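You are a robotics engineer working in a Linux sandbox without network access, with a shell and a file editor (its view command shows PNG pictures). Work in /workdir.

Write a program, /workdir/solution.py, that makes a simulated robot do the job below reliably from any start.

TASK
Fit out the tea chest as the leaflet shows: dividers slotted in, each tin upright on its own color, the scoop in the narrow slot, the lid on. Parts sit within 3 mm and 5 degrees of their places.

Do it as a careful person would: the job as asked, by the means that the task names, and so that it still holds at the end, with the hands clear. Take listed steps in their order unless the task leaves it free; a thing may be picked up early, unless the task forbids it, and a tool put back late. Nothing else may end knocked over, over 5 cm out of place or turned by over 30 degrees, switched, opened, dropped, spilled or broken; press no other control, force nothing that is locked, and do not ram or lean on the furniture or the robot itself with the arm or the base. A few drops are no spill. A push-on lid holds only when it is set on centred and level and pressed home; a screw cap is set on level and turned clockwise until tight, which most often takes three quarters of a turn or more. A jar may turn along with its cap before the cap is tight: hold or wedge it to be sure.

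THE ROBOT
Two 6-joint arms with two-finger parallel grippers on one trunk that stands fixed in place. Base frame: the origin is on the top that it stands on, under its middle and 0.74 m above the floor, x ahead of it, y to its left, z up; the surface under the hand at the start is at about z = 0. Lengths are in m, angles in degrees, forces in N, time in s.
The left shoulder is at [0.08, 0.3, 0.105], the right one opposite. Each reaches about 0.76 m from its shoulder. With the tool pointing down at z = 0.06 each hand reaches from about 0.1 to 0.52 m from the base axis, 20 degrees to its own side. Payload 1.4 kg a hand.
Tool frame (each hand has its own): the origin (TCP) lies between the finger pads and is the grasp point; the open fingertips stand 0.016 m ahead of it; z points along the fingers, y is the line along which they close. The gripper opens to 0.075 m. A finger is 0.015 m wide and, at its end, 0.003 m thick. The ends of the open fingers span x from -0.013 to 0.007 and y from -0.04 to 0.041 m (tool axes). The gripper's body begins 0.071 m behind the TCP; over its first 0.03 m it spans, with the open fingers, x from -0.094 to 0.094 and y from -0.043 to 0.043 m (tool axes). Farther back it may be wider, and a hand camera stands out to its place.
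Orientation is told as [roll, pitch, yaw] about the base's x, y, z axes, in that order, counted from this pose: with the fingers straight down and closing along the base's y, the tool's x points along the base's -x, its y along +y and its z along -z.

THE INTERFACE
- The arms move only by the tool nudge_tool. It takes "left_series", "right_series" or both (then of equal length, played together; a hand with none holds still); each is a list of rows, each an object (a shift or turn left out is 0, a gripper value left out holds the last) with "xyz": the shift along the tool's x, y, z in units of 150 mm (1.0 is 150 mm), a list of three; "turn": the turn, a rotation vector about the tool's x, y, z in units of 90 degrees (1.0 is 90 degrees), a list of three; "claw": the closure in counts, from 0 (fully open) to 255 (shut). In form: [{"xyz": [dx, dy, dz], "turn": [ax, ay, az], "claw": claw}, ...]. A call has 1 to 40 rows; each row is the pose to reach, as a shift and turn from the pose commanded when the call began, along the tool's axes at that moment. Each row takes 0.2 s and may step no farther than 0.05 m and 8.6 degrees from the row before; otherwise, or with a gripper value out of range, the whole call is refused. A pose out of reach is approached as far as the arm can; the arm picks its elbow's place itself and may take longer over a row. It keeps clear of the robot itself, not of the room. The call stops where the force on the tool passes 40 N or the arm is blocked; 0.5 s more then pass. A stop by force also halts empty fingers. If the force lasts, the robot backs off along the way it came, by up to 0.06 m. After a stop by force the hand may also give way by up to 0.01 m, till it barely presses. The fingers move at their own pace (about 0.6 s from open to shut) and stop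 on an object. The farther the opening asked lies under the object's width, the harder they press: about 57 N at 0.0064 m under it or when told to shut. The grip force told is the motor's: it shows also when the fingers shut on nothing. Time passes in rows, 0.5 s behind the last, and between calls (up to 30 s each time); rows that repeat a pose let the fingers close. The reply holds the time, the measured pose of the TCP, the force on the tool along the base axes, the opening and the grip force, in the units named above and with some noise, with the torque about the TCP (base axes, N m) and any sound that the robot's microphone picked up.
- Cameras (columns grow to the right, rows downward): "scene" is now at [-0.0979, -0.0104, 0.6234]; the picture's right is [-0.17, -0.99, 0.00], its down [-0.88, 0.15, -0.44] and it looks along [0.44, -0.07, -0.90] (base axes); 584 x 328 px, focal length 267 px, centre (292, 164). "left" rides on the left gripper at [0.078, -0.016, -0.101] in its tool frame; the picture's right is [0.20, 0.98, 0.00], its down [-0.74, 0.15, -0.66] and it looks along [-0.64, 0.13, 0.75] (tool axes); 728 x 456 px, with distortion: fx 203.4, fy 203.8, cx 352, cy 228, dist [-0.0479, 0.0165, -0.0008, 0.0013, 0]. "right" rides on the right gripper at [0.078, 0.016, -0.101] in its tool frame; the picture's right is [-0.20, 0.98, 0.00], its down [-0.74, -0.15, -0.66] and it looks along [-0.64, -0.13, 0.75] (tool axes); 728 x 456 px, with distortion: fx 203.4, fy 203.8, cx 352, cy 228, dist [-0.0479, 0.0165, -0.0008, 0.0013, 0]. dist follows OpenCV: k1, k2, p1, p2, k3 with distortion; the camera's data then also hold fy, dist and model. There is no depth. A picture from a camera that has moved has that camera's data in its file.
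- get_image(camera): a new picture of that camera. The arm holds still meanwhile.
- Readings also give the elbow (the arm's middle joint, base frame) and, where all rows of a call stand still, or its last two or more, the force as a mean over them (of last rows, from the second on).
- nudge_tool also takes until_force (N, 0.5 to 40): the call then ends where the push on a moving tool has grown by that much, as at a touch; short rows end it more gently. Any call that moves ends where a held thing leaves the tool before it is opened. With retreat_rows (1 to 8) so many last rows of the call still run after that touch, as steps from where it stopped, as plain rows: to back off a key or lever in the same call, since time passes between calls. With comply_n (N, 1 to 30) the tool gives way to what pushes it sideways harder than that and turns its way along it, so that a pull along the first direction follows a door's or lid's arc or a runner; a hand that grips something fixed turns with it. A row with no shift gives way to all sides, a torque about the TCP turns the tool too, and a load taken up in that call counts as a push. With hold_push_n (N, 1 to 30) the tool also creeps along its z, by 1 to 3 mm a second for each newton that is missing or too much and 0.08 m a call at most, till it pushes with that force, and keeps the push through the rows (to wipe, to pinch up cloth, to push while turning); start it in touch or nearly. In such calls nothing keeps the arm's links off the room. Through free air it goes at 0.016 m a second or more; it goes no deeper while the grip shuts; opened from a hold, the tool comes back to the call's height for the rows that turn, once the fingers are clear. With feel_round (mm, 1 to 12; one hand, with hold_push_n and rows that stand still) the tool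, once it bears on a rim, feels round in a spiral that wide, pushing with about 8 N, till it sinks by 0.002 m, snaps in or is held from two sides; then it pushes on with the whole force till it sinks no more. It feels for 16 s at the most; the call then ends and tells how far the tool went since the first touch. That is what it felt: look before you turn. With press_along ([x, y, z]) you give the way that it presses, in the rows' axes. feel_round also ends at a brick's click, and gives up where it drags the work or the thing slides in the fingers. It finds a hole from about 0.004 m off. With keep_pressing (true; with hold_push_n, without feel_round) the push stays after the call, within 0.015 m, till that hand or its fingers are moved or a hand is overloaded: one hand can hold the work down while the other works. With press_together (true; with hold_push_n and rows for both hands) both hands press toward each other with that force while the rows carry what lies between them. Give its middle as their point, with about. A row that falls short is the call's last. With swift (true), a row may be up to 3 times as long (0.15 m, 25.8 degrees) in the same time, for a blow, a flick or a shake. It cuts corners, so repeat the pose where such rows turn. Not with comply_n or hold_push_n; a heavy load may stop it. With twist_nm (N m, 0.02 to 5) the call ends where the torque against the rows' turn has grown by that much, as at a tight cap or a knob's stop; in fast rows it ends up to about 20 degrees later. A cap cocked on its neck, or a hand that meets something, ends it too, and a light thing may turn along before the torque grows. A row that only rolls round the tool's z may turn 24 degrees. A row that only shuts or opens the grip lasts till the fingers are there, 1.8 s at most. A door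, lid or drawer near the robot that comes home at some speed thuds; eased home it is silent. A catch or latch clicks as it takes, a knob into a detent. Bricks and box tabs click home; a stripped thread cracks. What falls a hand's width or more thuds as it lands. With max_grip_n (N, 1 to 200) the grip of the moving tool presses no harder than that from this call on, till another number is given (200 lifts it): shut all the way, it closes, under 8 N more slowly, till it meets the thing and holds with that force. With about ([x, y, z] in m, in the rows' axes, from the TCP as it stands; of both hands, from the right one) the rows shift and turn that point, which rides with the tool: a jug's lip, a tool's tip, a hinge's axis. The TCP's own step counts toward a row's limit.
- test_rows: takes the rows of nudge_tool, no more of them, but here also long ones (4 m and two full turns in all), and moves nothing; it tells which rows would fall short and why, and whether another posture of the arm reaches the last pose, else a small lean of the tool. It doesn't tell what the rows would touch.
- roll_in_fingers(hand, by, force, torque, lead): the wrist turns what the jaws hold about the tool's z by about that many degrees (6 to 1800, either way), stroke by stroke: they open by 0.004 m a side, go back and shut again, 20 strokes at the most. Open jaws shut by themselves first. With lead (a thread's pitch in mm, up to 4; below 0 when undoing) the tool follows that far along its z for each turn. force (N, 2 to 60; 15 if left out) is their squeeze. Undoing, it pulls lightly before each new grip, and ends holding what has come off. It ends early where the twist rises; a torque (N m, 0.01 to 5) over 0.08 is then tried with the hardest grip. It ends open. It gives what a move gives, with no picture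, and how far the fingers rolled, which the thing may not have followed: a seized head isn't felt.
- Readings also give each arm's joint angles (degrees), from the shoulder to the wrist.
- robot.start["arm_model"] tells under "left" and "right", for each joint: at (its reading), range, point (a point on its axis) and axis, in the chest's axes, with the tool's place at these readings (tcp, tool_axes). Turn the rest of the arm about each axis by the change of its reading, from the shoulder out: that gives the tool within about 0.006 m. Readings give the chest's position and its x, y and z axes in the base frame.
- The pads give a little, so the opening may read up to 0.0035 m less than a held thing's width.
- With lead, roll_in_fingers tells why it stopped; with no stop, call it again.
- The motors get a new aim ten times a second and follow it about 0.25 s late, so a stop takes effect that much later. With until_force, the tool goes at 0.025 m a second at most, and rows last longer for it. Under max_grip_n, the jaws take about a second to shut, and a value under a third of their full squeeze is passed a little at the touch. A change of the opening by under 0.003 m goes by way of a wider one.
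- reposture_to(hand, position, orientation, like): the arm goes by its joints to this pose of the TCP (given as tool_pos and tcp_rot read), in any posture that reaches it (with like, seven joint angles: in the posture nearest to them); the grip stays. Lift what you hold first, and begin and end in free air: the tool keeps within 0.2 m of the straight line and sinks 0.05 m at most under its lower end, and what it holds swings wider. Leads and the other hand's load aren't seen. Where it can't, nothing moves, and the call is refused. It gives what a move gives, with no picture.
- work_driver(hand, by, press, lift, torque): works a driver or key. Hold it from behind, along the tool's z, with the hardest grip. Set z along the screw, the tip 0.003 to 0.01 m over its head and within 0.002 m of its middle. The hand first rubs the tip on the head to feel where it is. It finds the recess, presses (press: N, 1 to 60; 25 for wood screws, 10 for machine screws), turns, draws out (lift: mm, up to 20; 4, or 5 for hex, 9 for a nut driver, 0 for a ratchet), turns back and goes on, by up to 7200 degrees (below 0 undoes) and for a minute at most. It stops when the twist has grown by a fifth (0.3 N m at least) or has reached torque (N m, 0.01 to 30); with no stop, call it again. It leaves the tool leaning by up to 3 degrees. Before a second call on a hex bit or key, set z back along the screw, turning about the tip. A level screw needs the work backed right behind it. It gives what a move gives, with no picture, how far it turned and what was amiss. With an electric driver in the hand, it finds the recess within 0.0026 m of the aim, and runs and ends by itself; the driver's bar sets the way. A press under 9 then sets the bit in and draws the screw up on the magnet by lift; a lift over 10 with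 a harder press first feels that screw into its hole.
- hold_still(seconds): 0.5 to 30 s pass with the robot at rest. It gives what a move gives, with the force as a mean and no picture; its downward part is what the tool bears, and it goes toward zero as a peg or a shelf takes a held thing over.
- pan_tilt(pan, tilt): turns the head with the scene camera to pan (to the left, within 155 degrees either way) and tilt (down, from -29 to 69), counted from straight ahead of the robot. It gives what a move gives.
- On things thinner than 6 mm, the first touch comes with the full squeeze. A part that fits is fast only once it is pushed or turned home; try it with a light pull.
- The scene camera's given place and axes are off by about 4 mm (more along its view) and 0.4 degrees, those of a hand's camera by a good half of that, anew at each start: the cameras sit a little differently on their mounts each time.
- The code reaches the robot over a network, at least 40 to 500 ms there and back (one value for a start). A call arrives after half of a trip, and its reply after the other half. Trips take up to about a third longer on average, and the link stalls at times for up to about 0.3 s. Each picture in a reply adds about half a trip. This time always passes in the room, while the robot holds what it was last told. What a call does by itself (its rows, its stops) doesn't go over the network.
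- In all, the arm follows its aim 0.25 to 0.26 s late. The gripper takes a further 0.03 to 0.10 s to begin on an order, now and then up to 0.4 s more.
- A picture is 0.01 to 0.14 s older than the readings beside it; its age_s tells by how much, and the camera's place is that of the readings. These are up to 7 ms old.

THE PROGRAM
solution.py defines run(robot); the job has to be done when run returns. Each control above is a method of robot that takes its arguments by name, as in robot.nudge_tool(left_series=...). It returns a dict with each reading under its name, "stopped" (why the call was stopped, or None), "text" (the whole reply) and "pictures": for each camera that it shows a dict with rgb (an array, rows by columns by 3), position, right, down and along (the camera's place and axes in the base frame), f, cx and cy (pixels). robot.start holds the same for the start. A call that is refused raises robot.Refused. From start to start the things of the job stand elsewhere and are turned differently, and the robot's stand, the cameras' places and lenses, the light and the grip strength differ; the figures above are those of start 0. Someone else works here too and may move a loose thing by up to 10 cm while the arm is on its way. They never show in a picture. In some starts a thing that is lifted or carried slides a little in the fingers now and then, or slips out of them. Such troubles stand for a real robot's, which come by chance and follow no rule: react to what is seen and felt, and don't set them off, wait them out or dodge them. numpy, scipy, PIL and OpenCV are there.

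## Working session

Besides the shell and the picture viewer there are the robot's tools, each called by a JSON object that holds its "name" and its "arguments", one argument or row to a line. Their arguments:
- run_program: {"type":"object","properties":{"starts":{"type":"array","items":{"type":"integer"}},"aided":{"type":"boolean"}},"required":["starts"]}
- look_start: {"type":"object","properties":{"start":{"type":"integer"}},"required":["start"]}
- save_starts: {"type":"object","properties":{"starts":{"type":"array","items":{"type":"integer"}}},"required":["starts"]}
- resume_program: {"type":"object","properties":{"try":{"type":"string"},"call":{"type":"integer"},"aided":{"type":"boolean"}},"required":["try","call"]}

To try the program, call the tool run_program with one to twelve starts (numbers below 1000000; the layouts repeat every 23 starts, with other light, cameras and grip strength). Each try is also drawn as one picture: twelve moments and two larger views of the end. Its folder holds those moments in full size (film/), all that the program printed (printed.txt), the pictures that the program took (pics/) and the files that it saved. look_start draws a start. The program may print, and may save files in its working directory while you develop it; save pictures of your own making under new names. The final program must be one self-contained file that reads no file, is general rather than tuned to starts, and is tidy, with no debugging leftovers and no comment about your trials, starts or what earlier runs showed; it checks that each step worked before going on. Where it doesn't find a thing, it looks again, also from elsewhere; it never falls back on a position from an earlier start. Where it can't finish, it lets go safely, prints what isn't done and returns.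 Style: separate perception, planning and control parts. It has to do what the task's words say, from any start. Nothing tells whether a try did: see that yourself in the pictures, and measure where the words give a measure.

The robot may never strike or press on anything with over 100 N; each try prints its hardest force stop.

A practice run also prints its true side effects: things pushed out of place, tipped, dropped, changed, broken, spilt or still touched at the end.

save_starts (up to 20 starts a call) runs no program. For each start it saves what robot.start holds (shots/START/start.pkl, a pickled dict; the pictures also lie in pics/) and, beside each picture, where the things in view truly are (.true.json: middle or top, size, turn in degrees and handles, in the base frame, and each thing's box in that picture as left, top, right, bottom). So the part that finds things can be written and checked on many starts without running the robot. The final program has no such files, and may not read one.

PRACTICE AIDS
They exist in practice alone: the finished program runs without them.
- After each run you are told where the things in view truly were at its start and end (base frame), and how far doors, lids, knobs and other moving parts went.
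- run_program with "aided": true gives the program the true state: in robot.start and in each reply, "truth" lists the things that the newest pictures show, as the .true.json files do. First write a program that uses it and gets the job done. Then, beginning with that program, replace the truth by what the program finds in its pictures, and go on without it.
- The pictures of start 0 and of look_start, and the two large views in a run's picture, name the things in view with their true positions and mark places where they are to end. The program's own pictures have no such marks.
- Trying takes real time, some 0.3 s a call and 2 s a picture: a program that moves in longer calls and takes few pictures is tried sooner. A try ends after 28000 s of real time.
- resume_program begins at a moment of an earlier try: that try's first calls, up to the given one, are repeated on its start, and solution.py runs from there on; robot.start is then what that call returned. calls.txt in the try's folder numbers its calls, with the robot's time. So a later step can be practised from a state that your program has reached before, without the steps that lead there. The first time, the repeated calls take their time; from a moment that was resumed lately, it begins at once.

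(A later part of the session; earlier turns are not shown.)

```bash
cd /workdir; cat src/5_job.py; cat dev/debug.py dev/lib.py dev/ed.py
```

```text
# ======================================================================================
# The job
# ======================================================================================

CARRY_HEIGHT = 0.085      # of a part's foot, when it comes over the chest
LOOKOUTS = np.radians([[swing, shoulder, 80 - shoulder, 85, 0, 0]
                       for shoulder in (-10, 22) for swing in (70, 25, -20, -62)])


class Job:
    def __init__(self, robot):
        self.workplace = Workplace()
        self.chest = self.workplace.chest
        self.arms = {side: Arm(robot, side) for side in (1, -1)}
        self.eyes = Eyes(robot, self.arms, self.workplace)
        self.planner = Planner(self.workplace, self.eyes.is_bare)

    # ---- getting about

    def travel(self, arm, joints, opening=None):
        self.park(self.arms[-arm.side])
        self.go(arm, joints, opening)

    def go(self, arm, joints, opening=None):
        if not arm.aim_known:
            arm.regain_aim()
        linkage, start, end = arm.linkage, arm.joints, joints
        lead, tail = [], []
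        if start[0] * arm.side > 100 * DEG:
            start = linkage.aloft(end[0])
            lead = paced(linkage, [arm.joints, start], 0.012)
        if end[0] * arm.side > 100 * DEG:
            end = linkage.aloft(start[0])
            tail = paced(linkage, [end, joints], 0.012)
        path = self.planner.path(arm.side, start, end, max(arm.width, opening or 0), arm.load, arm.part)
        arm.follow([*lead, *path, *tail], opening)

    def park(self, arm):
        if np.abs(arm.joints - arm.linkage.parked).max() > 8 * DEG:
            self.go(arm, arm.linkage.parked)

    # ---- finding things

    def views(self):
        """Sets of pictures of the table: first the scene camera's, then one after another from the hands."""
        for arm in self.arms.values():
            self.park(arm)
        yield [self.eyes.scene_view(pan) for pan in (0, 25, -25)]
        for postures in (LOOKOUTS[:4], LOOKOUTS[4:]):
            for arm in self.arms.values():
                for joints in postures * [arm.side, 1, 1, 1, 1, 1]:
                    if arm.part is None and self.planner.is_clear(arm.side, joints, arm.width):
                        self.travel(arm, joints)
                        view = self.eyes.hand_view(arm)
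                        self.eyes.block_robot(view, arm)
                        yield [view]

    def find(self, things):
        """Looks for things from place after place, till it is sure of them all."""
        best = {thing: (0.7 * thing.sure, None) for thing in things}
        for number, views in enumerate(self.views()):
            first = self.eyes.overview is None
            if first:
                self.eyes.find_leaflets(views[0])
            for thing in things:
                if thing.pose is None:
                    best[thing] = max(best[thing], *(self.eyes.best_sighting(view, thing) for view in views),
                                      key=lambda sighting: sighting[0])
                    if best[thing][0] > thing.sure:
                        thing.move_to(best[thing][1])
            if first:
                self.eyes.keep_overview(views[0])
            print("  find", views[0].name, {t.name[:3]: round(best[t][0], 2) for t in things if t.pose is None or not number})  #DBG
            if all(thing.pose is not None for thing in things):
                break
        for thing in things:
            thing.move_to(best[thing][1])
        if self.chest in things and self.chest.pose is not None:
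            for arm in self.arms.values():
                arm.calibration.expect_chest(self.chest.pose, 0.012)

    def require(self, thing):
        if thing.pose is None:
            self.find([thing])
        if thing.pose is None:
            raise Setback(f"the {thing.name} can't be found")

    # ---- handling

    def look_at(self, arm, part):
        return self.eyes.locate_part(arm, self.eyes.hand_view(arm), part)

    def approach(self, arm, part, tool):
        """Comes over a part with open fingers, and measures it and its neighbours."""
        self.travel(arm, arm.linkage.posture(shifted(tool, part.rise * Z)), self.planner.opening(part))
        view = self.eyes.hand_view(arm)
        seen = self.eyes.locate_part(arm, view, part)
        self.eyes.check_neighbours(view, self.workplace.holder(part))
        return seen

    def pick(self, arm, part, grip):
        opening = self.planner.opening(part)
        for _ in range(3):
            arm.close_in(shifted(part.pose @ grip, 0.025 * Z))
            self.look_at(arm, part)
            if stray(finger_points(opening)[:16], arm.tool, part.pose @ grip) < 0.15 * (opening - part.width) + 0.0005:
                break
        arm.glide(part.pose @ grip)
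        arm.set_fingers(0)
        if not part.width - 0.004 < arm.width < part.width + 0.003:
            raise Setback(f"the fingers missed the {part.name}")
        try:
            arm.held = inverse(arm.tool) @ self.look_at(arm, part)[0]
        except Lost:
            arm.held = inverse(grip)
        arm.part = part
        d = arm.held @ grip  #DBG
        print("  width", arm.width, "held vs plan", (d[:3, 3] * 1000).round(1), np.degrees(turn_of(d)).round(1), np.degrees(arm.joints).round())  #DBG
        contents = self.workplace.holder(part).contents
        try:
            arm.glide(shifted(arm.tool, part.rise * Z))
        finally:
            if not arm.is_empty:      # else it has sunk back to where it stood
                contents.pop(part, None)

    def let_go(self, arm, opening, rise):
        arm.part = None
        arm.set_fingers(opening)
        arm.glide(shifted(arm.tool, rise * Z))

    def set_down(self, arm, part, tool):
        spot = stood_up(tool @ arm.held, 0)
        self.travel(arm, arm.linkage.posture(shifted(tool, part.rise * Z)))
        self.eyes.locate_held(arm, self.eyes.hand_view(arm))
        arm.close_in(shifted(spot @ inverse(arm.held), 0.02 * Z))
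        arm.glide(shifted(spot @ inverse(arm.held), -0.003 * Z), stride=0.005)
        part.pose, part.measured, part.relay_cost = spot, spot, 2 * part.relay_cost
        self.let_go(arm, part.opening, part.rise)

    def viewpoint(self, arm, tool):
        """A posture near a pose over the chest, from which the camera sees the chest past the lid."""
        options = []
        for offset in np.vstack([circle(radius, 0, 12) for radius in (0.11, 0.14, 0.18)]):
            joints = arm.linkage.raised(arm.linkage.posture(shifted(tool, offset)), 0)
            if self.planner.is_clear(arm.side, joints, arm.width, arm.load, arm.part):
                points = self.eyes.in_sight(arm, arm.linkage.tool(joints), self.chest)
                options.append((min(points, 260) - 600 * np.linalg.norm(offset), joints))
        print("  viewpoints", sorted(round(o[0]) for o in options)[-3:], len(options))  #DBG
        if not options:
            raise Setback("there is no room to look at the chest")
        return max(options, key=lambda option: option[0])[1]

    def seat(self, arm, part):
        """Sets a part into the chest, unless the chest turns out to have moved too far for that."""
        before, tool = self.chest.pose, self.planner.seat_options(arm.side, part, inverse(arm.held)[None])[0].tool
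        seat = inverse(before) @ tool @ arm.held
        above = arm.linkage.raised(arm.linkage.posture(tool), CARRY_HEIGHT - seat[2, 3])
        print("  seat", np.degrees(arm.linkage.posture(tool)).round())  #DBG
        fitting = (DividerFitting if isinstance(part, Divider) else Fitting)(arm, self.eyes, self.chest, seat)
        self.travel(arm, self.viewpoint(arm, arm.linkage.tool(above)) if isinstance(part, Lid) else above)
        fitting.look()
        distance, angle = gap_between(fitting.goal(0), tool)
        if distance > 0.02 or angle > 10 * DEG:
            return False
        if isinstance(part, Lid):
            fitting = LidFitting(arm, self.eyes, self.chest, seat)
            self.go(arm, above)
        fitting.insert()
        self.chest.contents[part] = seat
        self.chest.move_to(self.chest.pose)
        self.let_go(arm, self.planner.opening(part), 0.05)
        return self.sits_well(part, *self.look_at(arm, part))

    def sits_well(self, part, seen, chest):
        if part not in self.chest.contents:
            return False
        error = inverse(chest @ self.chest.contents[part]) @ seen
        print("  PLACED", (error[:3, 3] * 1000).round(2), np.degrees(turn_of(error)).round(2))  #DBG
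        return part.is_home(error)

    def survey(self, arm, lid, grip):
        """Lets the empty hand measure the chest from where it will set the lid on."""
        tool = self.planner.seat_options(arm.side, lid, grip[None])[0].tool
        self.travel(arm, arm.linkage.raised(arm.linkage.posture(tool), 0.035), lid.opening)
        self.eyes.locate(arm, self.eyes.hand_view(arm), self.chest)

    def fetch(self, part):
        """Takes a part, unless it has moved too far for the plan.  Tells whether it turns out to
        sit in its place already."""
        self.require(self.workplace.holder(part))
        leg = self.planner.next_leg(part)
        arm, before, grip = self.arms[leg.side], part.pose, inverse(part.pose) @ leg.start
        if isinstance(part, Lid) and leg.end is None and part not in self.chest.contents:
            self.survey(arm, part, grip)
        if self.sits_well(part, *self.approach(arm, part, leg.start)):
            return True
        distance, angle = gap_between(before, part.pose)
        cost = self.planner.table_options(arm.side, part, part.pose, grip[None], (0,))[0].cost
        if distance < 0.025 and angle < 15 * DEG and np.isfinite(cost):
            self.pick(arm, part, grip)
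        return False

    def advance(self, part):
        """Takes the next step with a part, and tells whether it then sits in its place."""
        self.require(self.chest)
        arm = next((arm for arm in self.arms.values() if arm.part is part), None)
        if arm is None:
            return self.fetch(part)
        leg = self.planner.next_leg(part, arm.side, arm.held)
        if leg.end is None:
            return self.seat(arm, part)
        self.set_down(arm, part, leg.end)
        return False

    # ---- setbacks

    def forget(self, thing):
        """Gives up a thing's place.  For a part in the chest or the rest, theirs is doubted first."""
        holder = self.workplace.holder(thing)
        thing.refuted.append(thing.pose)
        if len(thing.refuted) < 3:
            holder.move_to(None)
        else:
            holder.contents.pop(thing, None)
            thing.move_to(None)

    def recover(self, unload):
        """Brings the hands up to a safe height, and if asked sets down what they hold."""
        for arm in self.arms.values():
            if arm.part is not None and arm.is_empty:
                part, arm.part = arm.part, None
                if self.workplace.holder(part) is part:
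                    part.pose = part.measured = stood_up(arm.tool @ arm.held, 0)
            if arm.tool[2, 3] < 0.12:
                if arm.part is None:
                    arm.set_fingers(min(arm.width + RELEASE, arm.OPEN))
                arm.rise(0.125 - arm.tool[2, 3])
            if unload and arm.part is not None:
                self.set_down(arm, arm.part, self.planner.resting_place(arm.side, arm.part, arm.held))

    def fit_in(self, part):
        setback = None
        for _ in range(20):
            try:
                if setback is not None:
                    self.recover(isinstance(setback, BadGrip))
                setback = None
                if self.advance(part):
                    return
            except Setback as error:
                setback = error
                print("  SETBACK", error)  #DBG
                if isinstance(error, Lost):
                    self.forget(error.thing)
        raise setback or Setback(f"the {part.name} doesn't sit in its place")

    def withdraw(self):
        """Sets down whatever the hands hold, and takes them clear of the table."""
        for _ in range(3):
            try:
                self.recover(True)
                for arm in self.arms.values():
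                    self.park(arm)
                return
            except Setback as error:
                print(f"While withdrawing, {error}.")

    def run(self):
        workplace = self.workplace
        to_do = list(workplace.parts)
        try:
            self.find([self.chest, workplace.lid, workplace.rest, *workplace.tins, workplace.scoop])
            while to_do:
                print("==", to_do[0].name)  #DBG
                self.fit_in(to_do[0])
                to_do.pop(0)
        except Setback as error:
            print(f"Stopped, as {error}. Not in place: {', '.join(part.name for part in to_do)}.")
        self.withdraw()


def run(robot):
    Job(robot).run()
"""dev wrapper: runs the src program with logging and overlays"""
import lib, time, traceback, os, pickle
from lib import *
from harness import Spy
def go(robot, main=None):
    out0=sys.stdout; sys.stdout=open("trace.txt","w",buffering=1)
    spy=Spy(robot); os.makedirs('ov',exist_ok=True); t0=time.time()
    pic0=Eyes.picture
    def picture(self,camera):
        p=self.robot.get_image(camera=camera)['pictures'][camera]; v=View(p); v.pic=p; v.cam=camera; v.name=f'{spy._n:03d}'; v.items=[]; return v
    Eyes.picture=picture
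    last={}
    hv0=Eyes.hand_view
    def hand_view(self,arm):
        v=hv0(self,arm); rs=[o.robot for o in (self,*self.arms.values())]
        for o in (self,*self.arms.values()): o.robot=None
        ov,self.overview=self.overview,None
        pickle.dump((self,arm.side,{k:x for k,x in v.pic.items() if k!='rgb'}),open(f'ov/{v.name}.pkl','wb'))
        self.overview=ov
        for o in (self,*self.arms.values()): o.robot=spy
        return v
    Eyes.hand_view=hand_view
    def flush():
        v=last.pop('v',None)
        if v is not None and v.items:
            cv2.imwrite(f'ov/{v.name}.jpg',overlay(v,v.items,2,blocked=v.blocked),[1,88])
    def add(v,shape,T):
        if last.get('v') is not v: flush()
        last['v']=v; v.items.append((shape,T))
    m0=Eyes.measure
    def measure(self,view,thing,reach):
        f=m0(self,view,thing,reach); add(view,thing.shape,f.pose@np.eye(4)); view.items[-1]=(thing.shape,inverse(view.pose)@f.pose)
        d=inverse(thing.pose)@f.pose
        print(f'    [{view.name}] {thing.name} r{reach} sup {f.support:.2f} n {f.points} d',(d[:3,3]*1000).round(1),np.degrees(turn_of(d)).round(1)); return f
    Eyes.measure=measure
    w0=Eyes.locate_within
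    def locate_within(self,view,*a):
        if last.get('v') is not view: flush()
        last['v']=view; return w0(self,view,*a)
    Eyes.locate_within=locate_within
    h0=Eyes.locate_held
    def locate_held(self,arm,view,*a,**k):
        try: return h0(self,arm,view,*a,**k)
        finally: add(view,arm.part.shape,inverse(view.pose)@arm.tool@arm.held)
    Eyes.locate_held=locate_held
    ov0=overlay
    def flush():
        v=last.pop('v',None)
        if v is not None and v.items:
            cv2.imwrite(f'ov/{v.name}.jpg',ov0(v,[(s,v.pose@T) for s,T in v.items],2),[1,88])
    try: (main or lib.run)(spy)
    except Exception: traceback.print_exc(file=sys.stdout)
    flush(); print("real time",round(time.time()-t0)); sys.stdout=out0

def resumed(robot,run,n):
    """the job as it was when hand picture n was taken"""
    eyes,arm,v=replay(run,n)
    job=Job.__new__(Job); job.eyes=eyes; job.workplace=eyes.workplace; job.chest=eyes.workplace.chest; job.arms=eyes.arms
    for o in (eyes,*eyes.arms.values()): o.robot=robot
    job.planner=Planner(job.workplace,lambda p: eyes.overview is None or eyes.is_bare(p))
    robot.start={'pictures':{arm.name:v.pic for arm in eyes.arms.values()}}
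    return job,arm
"""dev: load the src parts as one module namespace"""
import glob, sys, types, pickle, json
sys.path.insert(0,'/workdir/dev')
def source(): return ''.join(l for f in sorted(glob.glob('/workdir/src/*.py')) for l in open(f) if '#DBG' not in l)
_ns={}
for _f in sorted(glob.glob('/workdir/src/*.py')): exec(compile(open(_f).read(),_f,'exec'),globals())
from harness import load
from pf import pic_file, names, run_dir
np.set_printoptions(precision=3,suppress=True,linewidth=200)
def read_pose(r,h): return pose(Rotation.from_euler('xyz',r[h+'_tcp_rot'],degrees=True).as_matrix()@TOOL_DOWN,r[h+'_tool_pos'])
def true_pose(t): return upright(t['centre'][0],t['centre'][1],t['foot_top_z'][0],t['yaw']*DEG)
def run_views(d):
    L=load(d); fs=[f for f in sorted(glob.glob(d+'/pics/*.png'),key=lambda f:int(f.split('/')[-1].split('_')[0])) if not f.split('/')[-1].startswith('000_')]
    out=[]; last=None; i=0
    for n,name,kw,r in L:
        if name=='note': continue
        if 'left_tool_pos' in r: last=r
        if name=='get_image':
            c=kw['camera']; p=dict(r['pictures'][c]); p['rgb']=cv2.imread(fs[i])[:,:,::-1].copy(); v=View(p); v.name=fs[i].split('/')[-1][:-4]; v.cam=c; v.state=last; v.truth=r.get('truth'); v.pic=p; v.n=n
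            if c!='scene': v.tool=read_pose(last,c); v.block_hand(v.tool,last[c+'_width'])
            out.append(v); i+=1
    return out
def overlay(v,items,scale=2,crop=None,blocked=None,gamma=1.0):
    im=(255*(v.pic['rgb'][:,:,::-1]/255.)**gamma).astype(np.uint8); im=cv2.resize(im,None,fx=scale,fy=scale,interpolation=cv2.INTER_CUBIC)
    b=v.blocked if blocked is None else blocked
    cs,_=cv2.findContours(cv2.resize(b,im.shape[1::-1],interpolation=cv2.INTER_NEAREST),cv2.RETR_LIST,cv2.CHAIN_APPROX_SIMPLE); cv2.drawContours(im,cs,-1,(255,128,0),1)
    allp=[]
    for shape,T in items:
        e=shape.edges[~hidden_by(shape.solids,shape.edges[:,:3],carry(inverse(T),v.pose[:3,3]))]; e=np.vstack([e,lump_outlines(v,shape,T)]); e=e[v.shows(carry(T,e[:,:3]),b)]
        if not len(e): continue
        f,n,c=match_edges(v,e,T,1.5); u=v.pixels(carry(T,e[:,:3])); r=((u-f)*n).sum(1); allp.append(u)
        for p,x,k in zip(u,r,c):
            x0,y0=((p+0.5)*scale-0.5).round().astype(int); cv2.circle(im,(int(x0),int(y0)),1+(scale>3),(0,255,0) if abs(x)<0.7 and k>0.03 else (0,0,255),-1)
    if crop and allp:
        u=np.vstack(allp); c=(u.min(0)+u.max(0))/2; x0=int(np.clip(c[0]-crop[0]/2,0,v.size[0]-crop[0])*scale); y0=int(np.clip(c[1]-crop[1]/2,0,v.size[1]-crop[1])*scale); im=im[y0:y0+int(crop[1]*scale),x0:x0+int(crop[0]*scale)]
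    elif crop: im=im[:int(crop[1]*scale),:int(crop[0]*scale)]
    im=im[::-1,::-1].copy() if v.cam!='scene' else im.copy()
    cv2.putText(im,v.name,(4,14),0,0.5,(0,255,255)); return im
def tile(ims,cols,out):
    ims=list(ims)
    while len(ims)%cols: ims.append(np.zeros_like(ims[0]))
    cv2.imwrite(out,np.vstack([np.hstack(ims[i:i+cols]) for i in range(0,len(ims),cols)]))
def shot(i,c):
    s=pickle.load(open(f'/workdir/shots/{i}/start.pkl','rb')); v=View(s['pictures'][c]); v.pic=s['pictures'][c]; v.cam=c; v.name=f'{i}{c}'; v.state=s
    v.truth=json.load(open(f'/workdir/shots/{i}/pics/000_{c}.true.json'))['things']
    if c!='scene': v.tool=read_pose(s,c)
    return v
def multi(v,shape,guess,spread,n=12,seed=0,**kw):
    rng=np.random.default_rng(seed); best=None
    for k in range(n):
        f=fit_shape(v,shape,guess,spread,start=rng.normal(size=6)*np.array(spread)*0.6*(k>0),**kw)
        if best is None or f.points>best.points: best=f
    return best
def all_things(i):
    out=[]
    for c in ('scene','left','right'):
        for t in json.load(open(f'/workdir/shots/{i}/pics/000_{c}.true.json'))['things']:
            if not any(u['name']==t['name'] and u['centre']==t['centre'] for u in out): out.append(t)
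    return out
def fill_truth(w,things):
    names={'tea chest':w.chest,'tea scoop':w.scoop,'tea chest lid':w.lid}
    for t in w.tins: names[t.name.replace(' tin',' tea tin')]=t
    for t in things:
        if t['name'] in names: names[t['name']].move_to(true_pose(t))
        if t['name']=='long divider': w.rest.move_to(true_pose(t)@inverse(upright(0,REST_PITCH,REST_TOP)))
        if t['name']=='leaflet' and abs(t['centre'][1])<0.4 and not w.leaflets: w.leaflets=[Leaflet()]; w.leaflets[0].pose=upright(t['centre'][0]-0.0965,t['centre'][1])

def replay(run,n):
    """eyes, arm, view as they were when hand picture n was taken"""
    d=run_dir(run)
    eyes,side,p=pickle.load(open(f'{d}/ov/{n:03d}.pkl','rb')); arm=eyes.arms[side]
    p['rgb']=cv2.imread(pic_file(run,n))[:,:,::-1].copy()
    for a,b in zip(eyes.workplace.parts,Workplace().parts):
        for k,x in b.__dict__.items():
            if k not in('pose','contents','measured','refuted'): setattr(a,k,x)
    w=eyes.workplace
    for a in (w.chest,w.rest,*w.parts): a.__dict__.setdefault('measured',None)
    v=View(p); v.pic=p; v.cam=arm.name; v.name=f'{run}:{n}'; v.items=[]; v.pose=arm.tool@eyes.mounts[side]; v.block_hand(arm.tool,arm.width)
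    return eyes,arm,v
def sub(f,a,b):
    f='/workdir/src/'+f; s=open(f).read(); assert s.count(a)==1,(f,s.count(a),a); open(f,'w').write(s.replace(a,b))
def between(f,a,b,new):
    f='/workdir/src/'+f; s=open(f).read(); assert s.count(a)==1,(f,s.count(a),a); i=s.index(a); j=s.index(b,i+1) if b else len(s); open(f,'w').write(s[:i]+new+s[j:])
```

```bash
cd /workdir; cat dev/t26.py; ls runs | tail -5
```

```text
from lib import *
import re
def tp(t): return upright(*t['centre'][:2],t['centre'][2]-t['size'][2]/2,t['yaw']*DEG)
for run in sys.argv[1:]:
    d=run_dir(run); L={n:r for n,name,kw,r in load(d) if name=='get_image'}
    tr=open(d+'/trace.txt').read().split('\n'); n=None; cur=None
    for l in tr:
        if l.startswith('=='): cur=l[3:]
        m=re.match(r'\s+\[(\d+)\]',l)
        if m: n=int(m.group(1))
        if cur and 'tin' in cur and re.match(r'\s+(home|sink 3 |centre|PLACED)',l):
            eyes,arm,v=replay(run,n); w=eyes.workplace; part=[p for p in w.parts if p.name==cur][0]
            T=L[n]['truth']; T=T['things'] if isinstance(T,dict) else T
            c=[t for t in T if t['name']=='tea chest']; t=[t for t in T if t['name']==cur.replace(' tin',' tea tin')]
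            if not(c and t): continue
            te=(inverse(tp(c[0])@part.seat)@tp(t[0]))[:3,3]*1000
            seen=eyes.locate(arm,v,w.chest,(0,0.01)); back=inverse(seen@part.seat)
            if arm.part is not None:
                h=arm.tool@arm.held; e=(back@h)[:3,3]*1000
                f=max((fit_shape(v,part.shape,h,part.give,(4,2.5,1.5,1.5),arm.tool@pose(position=0.006*Z),np.array([x,0,z,0,p*DEG,0]),walls=(w.chest.pose,w.chest.walls)) for x,z,p in SLIDES),key=merit)
                e2=(back@f.pose)[:3,3]*1000
                print(cur[:3],n,l.split()[0][:4],'true',te.round(1),'held',e.round(1),'free',e2.round(1),'%.2f'%f.support,'tilt',t[0]['tilt'],'toolx',(back@arm.tool)[:2,0].round(1))
            else:
                f=eyes.locate_within.__wrapped__ if 0 else fit_shape(v,part.shape,seen@part.seat,part.leeway,(4,2.5,1.5,1.5),blocked=eyes.hiding(v,part),walls=(seen,w.chest.shape.solids))
                print(cur[:3],n,'PLAC true',te.round(1),'seen',((back@f.pose)[:3,3]*1000).round(1))
031_start2
032_start8
033_start2
034_start2
034_start3
```

```bash
cd /workdir/dev; time python t26.py 034_start2 2>&1 | cut -c1-200 | head -70
```

```text
blu 142 sink true [-3.2  2.3  5. ] held [-0.3  0.3  1.4] free [-2.9  2.8  4.4] 0.88 tilt 1 toolx [-0.7  0.7]
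blu 144 cent true [ 0.4 -1.1  6. ] held [ 0.4 -0.5  5.1] free [ 0.3 -0.4  5.2] 0.76 tilt 1 toolx [-0.7  0.7]
blu 146 home true [-1.7 -1.9  0. ] held [-2.2 -1.  -0.9] free [-2.2 -1.  -0.7] 0.88 tilt 1 toolx [-0.7  0.7]
blu 149 PLAC true [-1.7 -1.9  0. ] seen [-0.6 -1.2 -0. ]
gre 169 sink true [-1.7  1.1  4. ] held [0.1 1.7 2.7] free [-2.3  1.   4.3] 0.69 tilt 0 toolx [-1.  -0.3]
gre 171 cent true [-1.1 -2.   4. ] held [ 0.2 -1.6  2.8] free [-2.5 -2.3  4.4] 0.66 tilt 0 toolx [-1.  -0.3]
gre 173 cent true [-1.1 -2.   5. ] held [ 0.1 -1.4  3.7] free [-1.9 -2.   5.4] 0.66 tilt 0 toolx [-1.  -0.3]
gre 175 cent true [-1. -1.  4.] held [ 0.4 -0.2  3. ] free [-1.3 -0.6  4.2] 0.71 tilt 1 toolx [-1.  -0.3]
gre 177 home true [-2.  -0.9  0. ] held [-0.9 -0.4 -1.3] free [-3.9 -1.3  0.8] 0.72 tilt 0 toolx [-1.  -0.3]
gre 180 PLAC true [-2.  -0.9  0. ] seen [-1.7 -0.7 -0. ]
red 202 sink true [-2.3  0.1  5. ] held [-1.2 -0.3  3.1] free [-2.7 -0.7  4.1] 0.63 tilt 1 toolx [-1.  -0.3]
red 204 cent true [0.8 0.7 5. ] held [2.2 0.6 3.6] free [0.6 0.2 4.8] 0.60 tilt 1 toolx [-1.  -0.3]
red 206 cent true [-1.3 -0.   5. ] held [0.8 0.2 3.3] free [-0.9 -0.3  4.5] 0.59 tilt 1 toolx [-1.  -0.3]
red 208 home true [-3.4 -0.8  1. ] held [-1.5 -0.6 -0.8] free [-3.3 -1.   0.4] 0.67 tilt 1 toolx [-1.  -0.3]
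red 211 PLAC true [-2.3  0.1  0. ] seen [-1.8 -0.1 -0.1]
bla 229 sink true [-2.3  0.8  3. ] held [-0.7  0.6  2.8] free [-1.6  1.4  3.1] 0.84 tilt 1 toolx [-0.7  0.7]
bla 231 home true [-2.3  0.8  0. ] held [-0.8  0.5 -0.7] free [-1.9  1.5 -0.4] 0.90 tilt 1 toolx [-0.7  0.7]
bla 234 PLAC true [-2.3  0.8  0. ] seen [-0.8  1.3 -0.1]
pur 252 sink true [-2.6  1.8  6. ] held [-0.9  1.   3.7] free [-4.9  0.9  7.1] 0.60 tilt 1 toolx [-1. -0.]
pur 254 cent true [-3.8 -0.1  5. ] held [ 2.5 -0.1  2.9] free [-5.6 -0.1  6.2] 0.61 tilt 1 toolx [-1. -0.]
pur 256 cent true [-3.8 -0.1  5. ] held [ 2.8 -0.1  2.3] free [-5.  -0.1  5.1] 0.59 tilt 1 toolx [-1. -0.]
pur 258 cent true [-3.8 -0.1  4. ] held [ 3.1 -0.3  2.1] free [-5.1 -0.3  5.1] 0.58 tilt 2 toolx [-1. -0.]
pur 260 cent true [-3.8 -0.1  6. ] held [ 3.4 -0.4  3.7] free [-4.9 -0.4  6.7] 0.64 tilt 2 toolx [-1. -0.]
pur 262 cent true [-3.8 -0.1  5. ] held [ 3.9 -0.4  3.4] free [-3.9 -0.4  6. ] 0.62 tilt 3 toolx [-1. -0.]
pur 264 home true [-3.8 -0.1  2. ] held [ 4.1 -0.1 -0.5] free [-4.  -0.2  2.1] 0.62 tilt 3 toolx [-1. -0.]
pur 267 PLAC true [-1.7  0.7  0. ] seen [-1.4  0.6 -0.1]
yel 285 sink true [-3.4 -1.2  5. ] held [-1.2 -0.5  2.8] free [-1.8 -1.   4.1] 0.81 tilt 0 toolx [-0.7 -0.7]
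yel 287 cent true [-1.4 -1.4  5. ] held [ 0.4 -0.5  3. ] free [-0.1 -1.   4.3] 0.79 tilt 0 toolx [-0.7 -0.7]
yel 289 home true [-0.4 -1.6  1. ] held [ 1.2 -0.5 -1. ] free [ 1.  -0.7  0.2] 0.82 tilt 0 toolx [-0.7 -0.7]
yel 292 PLAC true [-0.3 -0.6  0. ] seen [ 0.3 -0.9 -0.2]
real	0m12.374s
user	0m11.458s
sys	0m0.268s
```

```bash
cd /workdir; cp -r src /tmp/src_bak6; for s in 2 3; do sed -n '/== scoop/,$p' runs/034_start$s/trace.txt | grep -v "nudge\|get_image" | cut -c1-190 | head -75; done
```

```text
== scoop
  plan scoop -1 relay 5.48
    [294] scoop r0 sup 0.97 n 153 d [ 1.  -4.4 -0.8] [-0.7 -1.2  1.3]
      free vs standing [ 0.3 -0.1 -0.7] [-0.7 -1.2 -0.2]
    [296] scoop r0 sup 0.84 n 137 d [-0.4  0.5 -0.6] [ 0.3 -0.5 -0.2]
      free vs standing [ 0.1  0.1 -0.5] [ 0.3 -0.5 -0. ]
    [299] scoop r0 sup 0.89 n 88 d [ 0.4 -0.7  0.1] [-0.9 -0.1  0.3]
      free vs standing [ 0.1 -0.1  0.1] [-0.9 -0.1 -0.2]
  width 0.0129 held vs plan [ 0.7 -0.   1.1] [-0.1  0.2 -0.2] [ 39.   9. 117.  48.   3.  25.]
  plan scoop -1 relay 5.44
    [302] held 0.92 n 91 | 0.92 n 92 [ 0.   0.  -0.1] [-0.   0.2  0. ] | 0.92 n 92 [ 0.   0.  -0.1] [-0.   0.1  0. ]
  plan scoop -1  2.66
    [308] scoop r0 sup 0.94 n 137 d [2.1 1.4 1.6] [ 0.8  0.2 -0.4]
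      free vs standing [-0.3  0.3  1.2] [0.8 0.2 0. ]
    [310] scoop r0 sup 0.89 n 123 d [0.4 0.4 0.3] [-0.5 -0.  -0.1]
      free vs standing [-0.  -0.1  0.2] [-0.5 -0.  -0. ]
    [313] scoop r0 sup 0.98 n 49 d [-1.  -1.2  0.3] [-1.1 -0.2 -0.5]
      free vs standing [-0.  -0.1  0.3] [-1.1 -0.2  0.1]
  width 0.0129 held vs plan [ 0.1 -0.6  0.2] [ 0.  -0.3  0.5] [ 57.  33.  86.  62.   0. -92.]
  plan scoop -1  2.6
  seat [ -5.   9. 116.  55.   0. -11.]
    [316] held 0.66 n 33 | 0.68 n 34 [-0.1 -0.   0.1] [ 0. -0. -0.] | 0.68 n 34 [-0.2 -0.   1. ] [ 0.   0.9 -0. ]
    [316] chest r0 sup 0.75 n 314 d [-0.7  0.9 -1. ] [0.1 0.5 0.2]
    [318] held 0.38 n 18 | 0.62 n 30 [ 0.2 -0.   0. ] [ 0.  -1.9 -0. ] | 0.68 n 33 [ 0.3 -0.  -4.3] [ 0.  -0.6 -0. ]
     MOVED 1.6
    [318] chest r0 sup 0.76 n 314 d [-0.5  0.3 -0. ] [-0.   0.1  0.1]
    [320] held 0.74 n 35 | 0.78 n 37 [-0.1 -0.  -0. ] [ 0.   0.8 -0. ] | 0.64 n 31 [-0.1 -0.   4. ] [ 0.  -1.5 -0. ]
    [320] chest r0 sup 0.83 n 282 d [ 0.  -0.1 -0.4] [-0.1  0.  -0. ]
   line [-0.04 -0.45  0.66] [-0.14  0.15 -0.15] top 0.9 chest [ 304.6 -272. ] 6.0
    [322] held 0.58 n 27 | 0.84 n 40 [0.2 0.  0.1] [ 0.  -3.5  0. ] | 0.89 n 45 [-0.2 -0.   4.6] [ 0.   0.5 -0. ]
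     MOVED 1
    [322] chest r0 sup 0.83 n 239 d [ 0.2 -0.2  0.3] [-0.  -0.4  0.1]
   sink 30 [ 0.61  0.7  -0.15] [-0.16 -2.9  -0.22] top 3.7 chest [ 304.1 -272.2] 6.0
    [324] held 0.63 n 30 | 0.74 n 35 [-0.1  0.   0.2] [-0.  -1.1  0. ] | 0.89 n 44 [-0.4  0.   3.3] [-0.   1.7  0. ]
    [324] chest r0 sup 0.85 n 189 d [-0.   0.4 -0.1] [ 0.3 -0.3  0. ]
   sink 3 [-0.25  0.6   2.42] [-0.47 -0.24 -0.33] top 2.9 chest [ 303.7 -272.3] 6.0
    [326] held 0.48 n 22 | 0.86 n 41 [-0.2  0.   0.2] [-0.  -2.5  0. ] | 0.98 n 50 [-0.6 -0.   3.9] [ 0.   0.9 -0. ]
     MOVED 1
    [326] chest r0 sup 0.84 n 180 d [ 0.1  0.  -0.6] [ 0.2 -0.2  0. ]
   home [0.19 0.07 2.87] [-0.51 -2.56 -0.29] top 6.4 chest [ 303.5 -272.5] 6.0
    [329] chest r0 sup 0.80 n 327 d [-0.7 -0.2  0.7] [-0.2  0.3 -0.2]
    [329] scoop within sup 0.82 n 69 [ 0.04 -0.42 -0.08] [-0.  -0.  -0.2]
  PLACED [ 0.04 -0.42 -0.08] [-0.04 -0.02 -0.24]
== lid
  plan lid -1  0.49
    [331] chest r0 sup 0.72 n 359 d [1.2 0.9 0.6] [-0.  -0.1  0.1]
    [333] lid r0 sup 0.98 n 261 d [ 1.9 -2.5  3.5] [ 0.   0.5 -0.6]
    [335] lid r0 sup 0.90 n 239 d [-0.7  0.2  1.4] [-0.   0.4  0. ]
    [338] lid r0 sup 0.88 n 223 d [-0.5  0.1 -0.4] [ 0.1  0.2 -0.1]
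  width 0.0226 held vs plan [-0.   0.1 -1.6] [-0.3 -0.1 -0. ] [-38.  33.  75.  56.   5.  16.]
  plan lid -1  0.03
  seat [  6. -11. 119.  58.  -8. -29.]
  viewpoints [152, 152, 176] 24
    [341] held 0.88 n 222 | 0.87 n 220 [-0.  -0.1  0.2] [0.1 0.1 0. ] | 0.87 n 219 [-0.  -0.1  0.2] [0.1 0.1 0. ]
    [341] chest r0 sup 0.88 n 112 d [-2.5  2.2 -1.9] [ 0.6  0.7 -0. ]
    [344] held 0.93 n 234 | 0.93 n 233 [-0.  -0.1  0.1] [ 0.1  0.1 -0. ] | 0.92 n 232 [-0.  -0.1  0.1] [ 0.1  0.1 -0. ]
   hover [-4.01 -3.67  0.06] [ 2.17 -2.41 -0.08] top 7.4 chest [ 303.9 -271.5] 5.8
   stage [-3.96 -4.08  9.07] [ 2.29 -2.22 -0.03] top 16.3 chest [ 303.9 -271.5] 5.8
   stage [0.48 2.43 9.78] [ 1.82 -1.83 -0.08] top 15.6 chest [ 303.9 -271.5] 5.8
   stage [0.43 2.41 2.66] [-0.4   0.33 -0.14] top 3.8 chest [ 303.9 -271.5] 5.8
   stage [ 0.18  0.91 -1.64] [ 0.15 -0.04  0.08] top -1.3 chest [ 303.9 -271.5] 5.8
    [351] held 0.87 n 220 | 0.88 n 223 [-0.  -0.1  0.1] [-0.   0.6 -0. ] | 0.87 n 221 [-0.  -0.1  0.1] [-0.   0.6 -0. ]
   down [ 0.18  0.91 -1.64] [ 0.15 -0.04  0.08] top -1.3 chest [ 303.9 -271.5] 5.8
    [354] lid r0 sup 0.88 n 182 d [ 0.2  2.  -1.9] [ 0.4 -0.4  0.1]
    [354] lid r0.01 sup 0.90 n 187 d [ 0.   2.  -1.9] [ 0.4 -0.5  0.1]
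  PLACED [ 0.3   1.69 -1.93] [ 0.42 -0.54  0.01]
real time 800
== scoop
  plan scoop -1  2.8
  path merit -0.0023 0.16 30
    [260] scoop r0 sup 0.92 n 120 d [ 8.7 -1.4  1.7] [0.8 0.5 2.2]
      free vs standing [-0.5  0.3  1.5] [0.8 0.5 0. ]
    [262] scoop r0 sup 0.88 n 124 d [-0.6  0.1  1.5] [0.2 0.2 0.1]
      free vs standing [-0.2  0.1  1.3] [ 0.1  0.1 -0.1]
    [265] scoop r0 sup 0.98 n 48 d [ 0.2 -0.   0.4] [-0.1  0.5  0. ]
      free vs standing [-0.1  0.   0.4] [-0.1  0.4 -0.1]
  width 0.0129 held vs plan [-0.2 -0.8 -0.6] [0.  0.2 0.2] [78. 31. 89. 60.  0. 75.]
  plan scoop -1  3.18
  seat [ 38.   7. 118.  54.  -0. -69.]
  path merit -0.0148 0.16 30
    [268] held 0.56 n 26 | 0.79 n 38 [-0.4 -0.  -0.1] [-0.   2.4  0. ] | 0.84 n 41 [-0.2  0.  -1.9] [-0.   0.9  0. ]
     MOVED 1
    [268] chest r0 sup 0.85 n 342 d [ 1.8  0.7 -0.4] [ 0.2 -0.1  0.2]
    [270] held 0.75 n 36 | 0.90 n 44 [ 0.6 -0.   0.2] [ 0.  -3.4  0. ] | 0.98 n 49 [ 0.4 -0.   1.8] [ 0.  -2.3 -0. ]
    [270] chest r0 sup 0.73 n 304 d [ 0.2 -0.3 -0.2] [ 0.2 -0.   0. ]
    [272] held 0.58 n 27 | 0.92 n 45 [0.5 0.  0.1] [ 0.  -3.7  0. ] | 0.91 n 45 [ 0.4 -0.   1.6] [ 0.  -2.6 -0. ]
     MOVED 1
    [272] chest r0 sup 0.72 n 264 d [-0.3  0.4  0.1] [ 0.1 -0.   0. ]
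   line [ 0.58 -0.38 -0.23] [-0.03 -3.37 -0.17] top 4.2 chest [ 244.7 -181.2] 106.9
    [274] held 0.87 n 42 | 0.90 n 44 [-0.1  0.  -0.1] [-0.   1.6  0. ] | 0.88 n 43 [-0.1  0.  -0.3] [-0.   1.5  0. ]
    [274] chest r0 sup 0.83 n 264 d [0.4 0.1 0.2] [ 0.1 -0.   0.1]
   sink 30 [-1.45  0.86 -0.78] [ 0.31  0.03 -0.31] top -0.7 chest [ 244.6 -180.9] 107.0
    [276] held 0.69 n 33 | 0.83 n 40 [-0.2  0.  -0. ] [-0.   2.3  0. ] | 0.83 n 40 [-0.2  0.  -0.2] [-0.   2.2  0. ]
    [276] chest r0 sup 0.85 n 172 d [ 0.2 -0.   0.2] [-0.  -0.2  0.1]
   sink 3 [-0.19  0.1  -0.14] [-0.02  0.28 -0.1 ] top 0.2 chest [ 244.7 -181.1] 107.0
    [278] held 0.71 n 34 | 0.81 n 39 [-0.2  0.  -0. ] [-0.   2.2  0. ] | 0.85 n 41 [-0.2  0.  -0.2] [-0.   2.1  0. ]
    [278] chest r0 sup 0.82 n 166 d [ 0.2 -0.2 -0.1] [-0.  -0.1 -0. ]
   home [-0.22  0.86 -0.48] [ 0.09  0.28 -0.08] top -0.1 chest [ 244.8 -181. ] 107.0
    [281] chest r0 sup 0.81 n 312 d [-0.5  0.5  0.1] [ 0.1  0.  -0.1]
    [281] scoop within sup 0.77 n 78 [-0.09 -1.37 -0.07] [-0.1 -0.   0.2]
  PLACED [-0.09 -1.37 -0.07] [-0.1  -0.01  0.16]
== lid
  plan lid -1  0.45
    [283] chest r0 sup 0.73 n 422 d [-0.1 -0.8  0.2] [-0.1 -0.1  0.1]
    [285] lid r0 sup 0.61 n 165 d [5.6 7.4 3.9] [-1.4  0.3  0.5]
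    [285] lid r0.04 sup 0.93 n 281 d [  5.7 -15.    4.3] [-1.1  0.4  0.4]
    [287] lid r0 sup 0.89 n 246 d [-0.6 -0.   1. ] [-0.5  0.4  0.2]
    [290] lid r0 sup 0.94 n 252 d [-0.4 -1.4  0.6] [-0.6  0.3 -0.1]
  width 0.0228 held vs plan [0.4 0.5 1.5] [ 0.4 -0.  -0.3] [-31.  37.  68.  58.   0.   1.]
  plan lid -1  0.01
  seat [ 32. -17. 123.  58.  -4. -14.]
  viewpoints [176, 176, 194] 26
    [293] held 0.72 n 193 | 0.72 n 193 [ 0.2  0.  -0.5] [ 0.2 -0.2 -0.1] | 0.72 n 192 [ 0.3  0.  -0.6] [ 0.2 -0.3 -0.1]
    [293] chest r0 sup 0.76 n 211 d [-3.5  0.2  5.9] [-0.6  1.8 -0.2]
    [296] held 0.73 n 196 | 0.74 n 199 [ 0.3  0.  -0.5] [ 0.2 -0.3 -0.1] | 0.75 n 200 [ 0.3  0.  -0.5] [ 0.2 -0.3 -0.1]
   hover [ 3.84  4.32 -0.4 ] [-2.19  2.15  0.06] top 6.6 chest [ 244.1 -182. ] 106.7
   stage [3.43 4.17 9.18] [-2.1   2.2  -0.04] top 16.1 chest [ 244.1 -182. ] 106.7
   stage [1.4  0.5  7.55] [-1.32  1.17 -0.04] top 11.5 chest [ 244.1 -182. ] 106.7
   stage [1.1  0.38 2.46] [ 0.79 -1.03 -0.18] top 5.4 chest [ 244.1 -182. ] 106.7
   stage [ 1.93  1.24 -2.27] [ 0.58 -0.83  0.04] top -0.0 chest [ 244.1 -182. ] 106.7
    [303] held 0.82 n 219 | 0.83 n 223 [ 0.2  0.1 -0.5] [ 0.2 -0.  -0.1] | 0.74 n 199 [-0.1  0.1 -0.6] [ 0.2  0.2 -0.3]
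   down [ 1.93  1.24 -2.27] [ 0.58 -0.83  0.04] top -0.0 chest [ 244.1 -182. ] 106.7
    [306] lid r0 sup 0.90 n 186 d [ 2.5  0.9 -4.5] [ 0.8 -0.4  0.1]
    [306] lid r0.01 sup 0.90 n 186 d [ 2.5  0.9 -4.5] [ 0.8 -0.4  0.1]
  PLACED [ 2.07  1.14 -4.54] [ 0.82 -0.39  0.09]
real time 699
```

```bash
cd /workdir; cat dev/harness.py | head -60; grep "free vs standing" runs/034_start*/trace.txt | cut -c1-120 | head -50
```

```text
import pickle, time, numpy as np
class Spy:
    """Wraps the robot and records every call."""
    def __init__(s,robot):
        s._r=robot; s.start=robot.start; s.Refused=robot.Refused
        s._f=open('log.pkl','wb'); s._n=0; s._dump('start',{},robot.start)
    def _dump(s,name,kw,r):
        r=dict(r); r['pictures']={c:{k:v for k,v in p.items() if k!='rgb'} for c,p in r.get('pictures',{}).items()}
        pickle.dump((s._n,name,kw,r),s._f); s._f.flush()
    def note(s,tag,data):
        pickle.dump((s._n,'note',tag,data),s._f); s._f.flush()
    def __getattr__(s,name):
        f=getattr(s._r,name)
        def g(**kw):
            s._n+=1
            r=f(**kw); s._dump(name,kw,r)
            for l in r.get('text','').split('\n'):
                if any(w in l.lower() for w in ('sound','heard','stopped','reach','left the')): print(f'  !! {s._n}',l[:200])
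            return r
        return g
def load(d):
    out=[]
    with open(d+'/log.pkl','rb') as f:
        while True:
            try: out.append(pickle.load(f))
            except EOFError: return out
runs/034_start2/trace.txt:      free vs standing [-0.1 -0.4  0.1] [-0.7  0.2 -1. ]
runs/034_start2/trace.txt:      free vs standing [-0.2  0.  -0.5] [ 0.3 -0.4  0.8]
runs/034_start2/trace.txt:      free vs standing [ 0.1  0.  -0.1] [ 0.2 -0.5 -0.8]
runs/034_start2/trace.txt:      free vs standing [ 0.1 -0.1  0.2] [-0.3  0.   0.1]
runs/034_start2/trace.txt:      free vs standing [-0.6  1.1  2. ] [-0.2 -0.4  0. ]
runs/034_start2/trace.txt:      free vs standing [1.  1.8 2. ] [-0.  -0.9  0.2]
runs/034_start2/trace.txt:      free vs standing [-0.3  0.8  1.3] [ 0.6 -0.8  0.4]
runs/034_start2/trace.txt:      free vs standing [-1.2  0.3  1.3] [ 0.3  0.8 -0.2]
runs/034_start2/trace.txt:      free vs standing [-0.9  0.5  0.8] [0.5 0.6 0.4]
runs/034_start2/trace.txt:      free vs standing [-0.6  0.4  0.4] [0.8 0.4 0.6]
runs/034_start2/trace.txt:      free vs standing [0.8 0.8 0.1] [ 0.8 -0.7  0.2]
runs/034_start2/trace.txt:      free vs standing [0.9 1.1 0.7] [ 0.8 -0.9  0.2]
runs/034_start2/trace.txt:      free vs standing [0.9 1.2 1.2] [ 0.6 -1.1  0.2]
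runs/034_start2/trace.txt:      free vs standing [-0.5  0.1 -0.8] [0.4 1.3 0.3]
runs/034_start2/trace.txt:      free vs standing [-0.6  0.2 -0.5] [0.6 1.1 0.5]
runs/034_start2/trace.txt:      free vs standing [-0.6  0.1 -0. ] [0.5 0.8 0.4]
runs/034_start2/trace.txt:      free vs standing [-1.3 -0.6  2. ] [0.4 0.8 0.1]
runs/034_start2/trace.txt:      free vs standing [-0.5 -0.5  1.4] [0.3 0.5 0.2]
runs/034_start2/trace.txt:      free vs standing [-0.5 -0.3  0.4] [-0.   0.6  0.5]
runs/034_start2/trace.txt:      free vs standing [0.4 0.6 0.6] [ 0.2 -0.4  0.3]
runs/034_start2/trace.txt:      free vs standing [0.6 0.6 0.9] [ 0.  -0.5  0.5]
runs/034_start2/trace.txt:      free vs standing [0.5 1.1 1.3] [ 0.1 -0.5  0.3]
runs/034_start2/trace.txt:      free vs standing [ 0.3 -0.1 -0.7] [-0.7 -1.2 -0.2]
runs/034_start2/trace.txt:      free vs standing [ 0.1  0.1 -0.5] [ 0.3 -0.5 -0. ]
runs/034_start2/trace.txt:      free vs standing [ 0.1 -0.1  0.1] [-0.9 -0.1 -0.2]
runs/034_start2/trace.txt:      free vs standing [-0.3  0.3  1.2] [0.8 0.2 0. ]
runs/034_start2/trace.txt:      free vs standing [-0.  -0.1  0.2] [-0.5 -0.  -0. ]
runs/034_start2/trace.txt:      free vs standing [-0.  -0.1  0.3] [-1.1 -0.2  0.1]
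runs/034_start3/trace.txt:      free vs standing [-0.3 -0.   1.9] [ 0.2 -1.3 -0.3]
runs/034_start3/trace.txt:      free vs standing [ 0.7  1.3 -0.1] [ 1.3 -0.8 -0.2]
runs/034_start3/trace.txt:      free vs standing [ 0.8  0.5 -0.4] [ 0.6 -0.4 -0.7]
runs/034_start3/trace.txt:      free vs standing [-0.3 -0.1  0.9] [ 0.1 -0.2 -0.4]
runs/034_start3/trace.txt:      free vs standing [-0.5 -0.2  0.8] [ 0. -0.  0.]
runs/034_start3/trace.txt:      free vs standing [0.  0.  0.2] [ 0.1 -0.1 -0.3]
runs/034_start3/trace.txt:      free vs standing [-0.3  0.1 -0.1] [0.2 0.3 0.8]
runs/034_start3/trace.txt:      free vs standing [-0.3  0.2  0.1] [0.1 0.2 0.6]
runs/034_start3/trace.txt:      free vs standing [-0.  -0.1 -0.3] [0.  0.3 0.4]
runs/034_start3/trace.txt:      free vs standing [-0.9 -0.   0.3] [0.1 1.  0.5]
runs/034_start3/trace.txt:      free vs standing [-0.9  0.1  0.6] [0.3 0.8 0.5]
runs/034_start3/trace.txt:      free vs standing [-0.5  0.   0.4] [0.3 0.6 0.1]
runs/034_start3/trace.txt:      free vs standing [0.3 1.1 1.8] [-0.4 -0.5 -0.1]
runs/034_start3/trace.txt:      free vs standing [0.1 1.4 1.9] [-0.4 -0.4 -0. ]
runs/034_start3/trace.txt:      free vs standing [0.2 0.8 0.7] [ 0.  -0.4  0.3]
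runs/034_start3/trace.txt:      free vs standing [0.4 1.  0.3] [ 0.9 -0.4  0.5]
runs/034_start3/trace.txt:      free vs standing [0.3 0.6 0.1] [ 0.5 -0.3  0.5]
runs/034_start3/trace.txt:      free vs standing [-0.1  0.4  0.3] [0.2 0.  0.4]
runs/034_start3/trace.txt:      free vs standing [-0.3 -0.7  0.5] [-0.5  0.3  0.5]
runs/034_start3/trace.txt:      free vs standing [-0.3 -0.3 -0.1] [-0.4  0.2  0.3]
runs/034_start3/trace.txt:      free vs standing [ 0.2 -0.5  0.6] [-0.2 -0.2  0.3]
runs/034_start3/trace.txt:      free vs standing [-0.5  0.3  1.5] [0.8 0.5 0. ]
```

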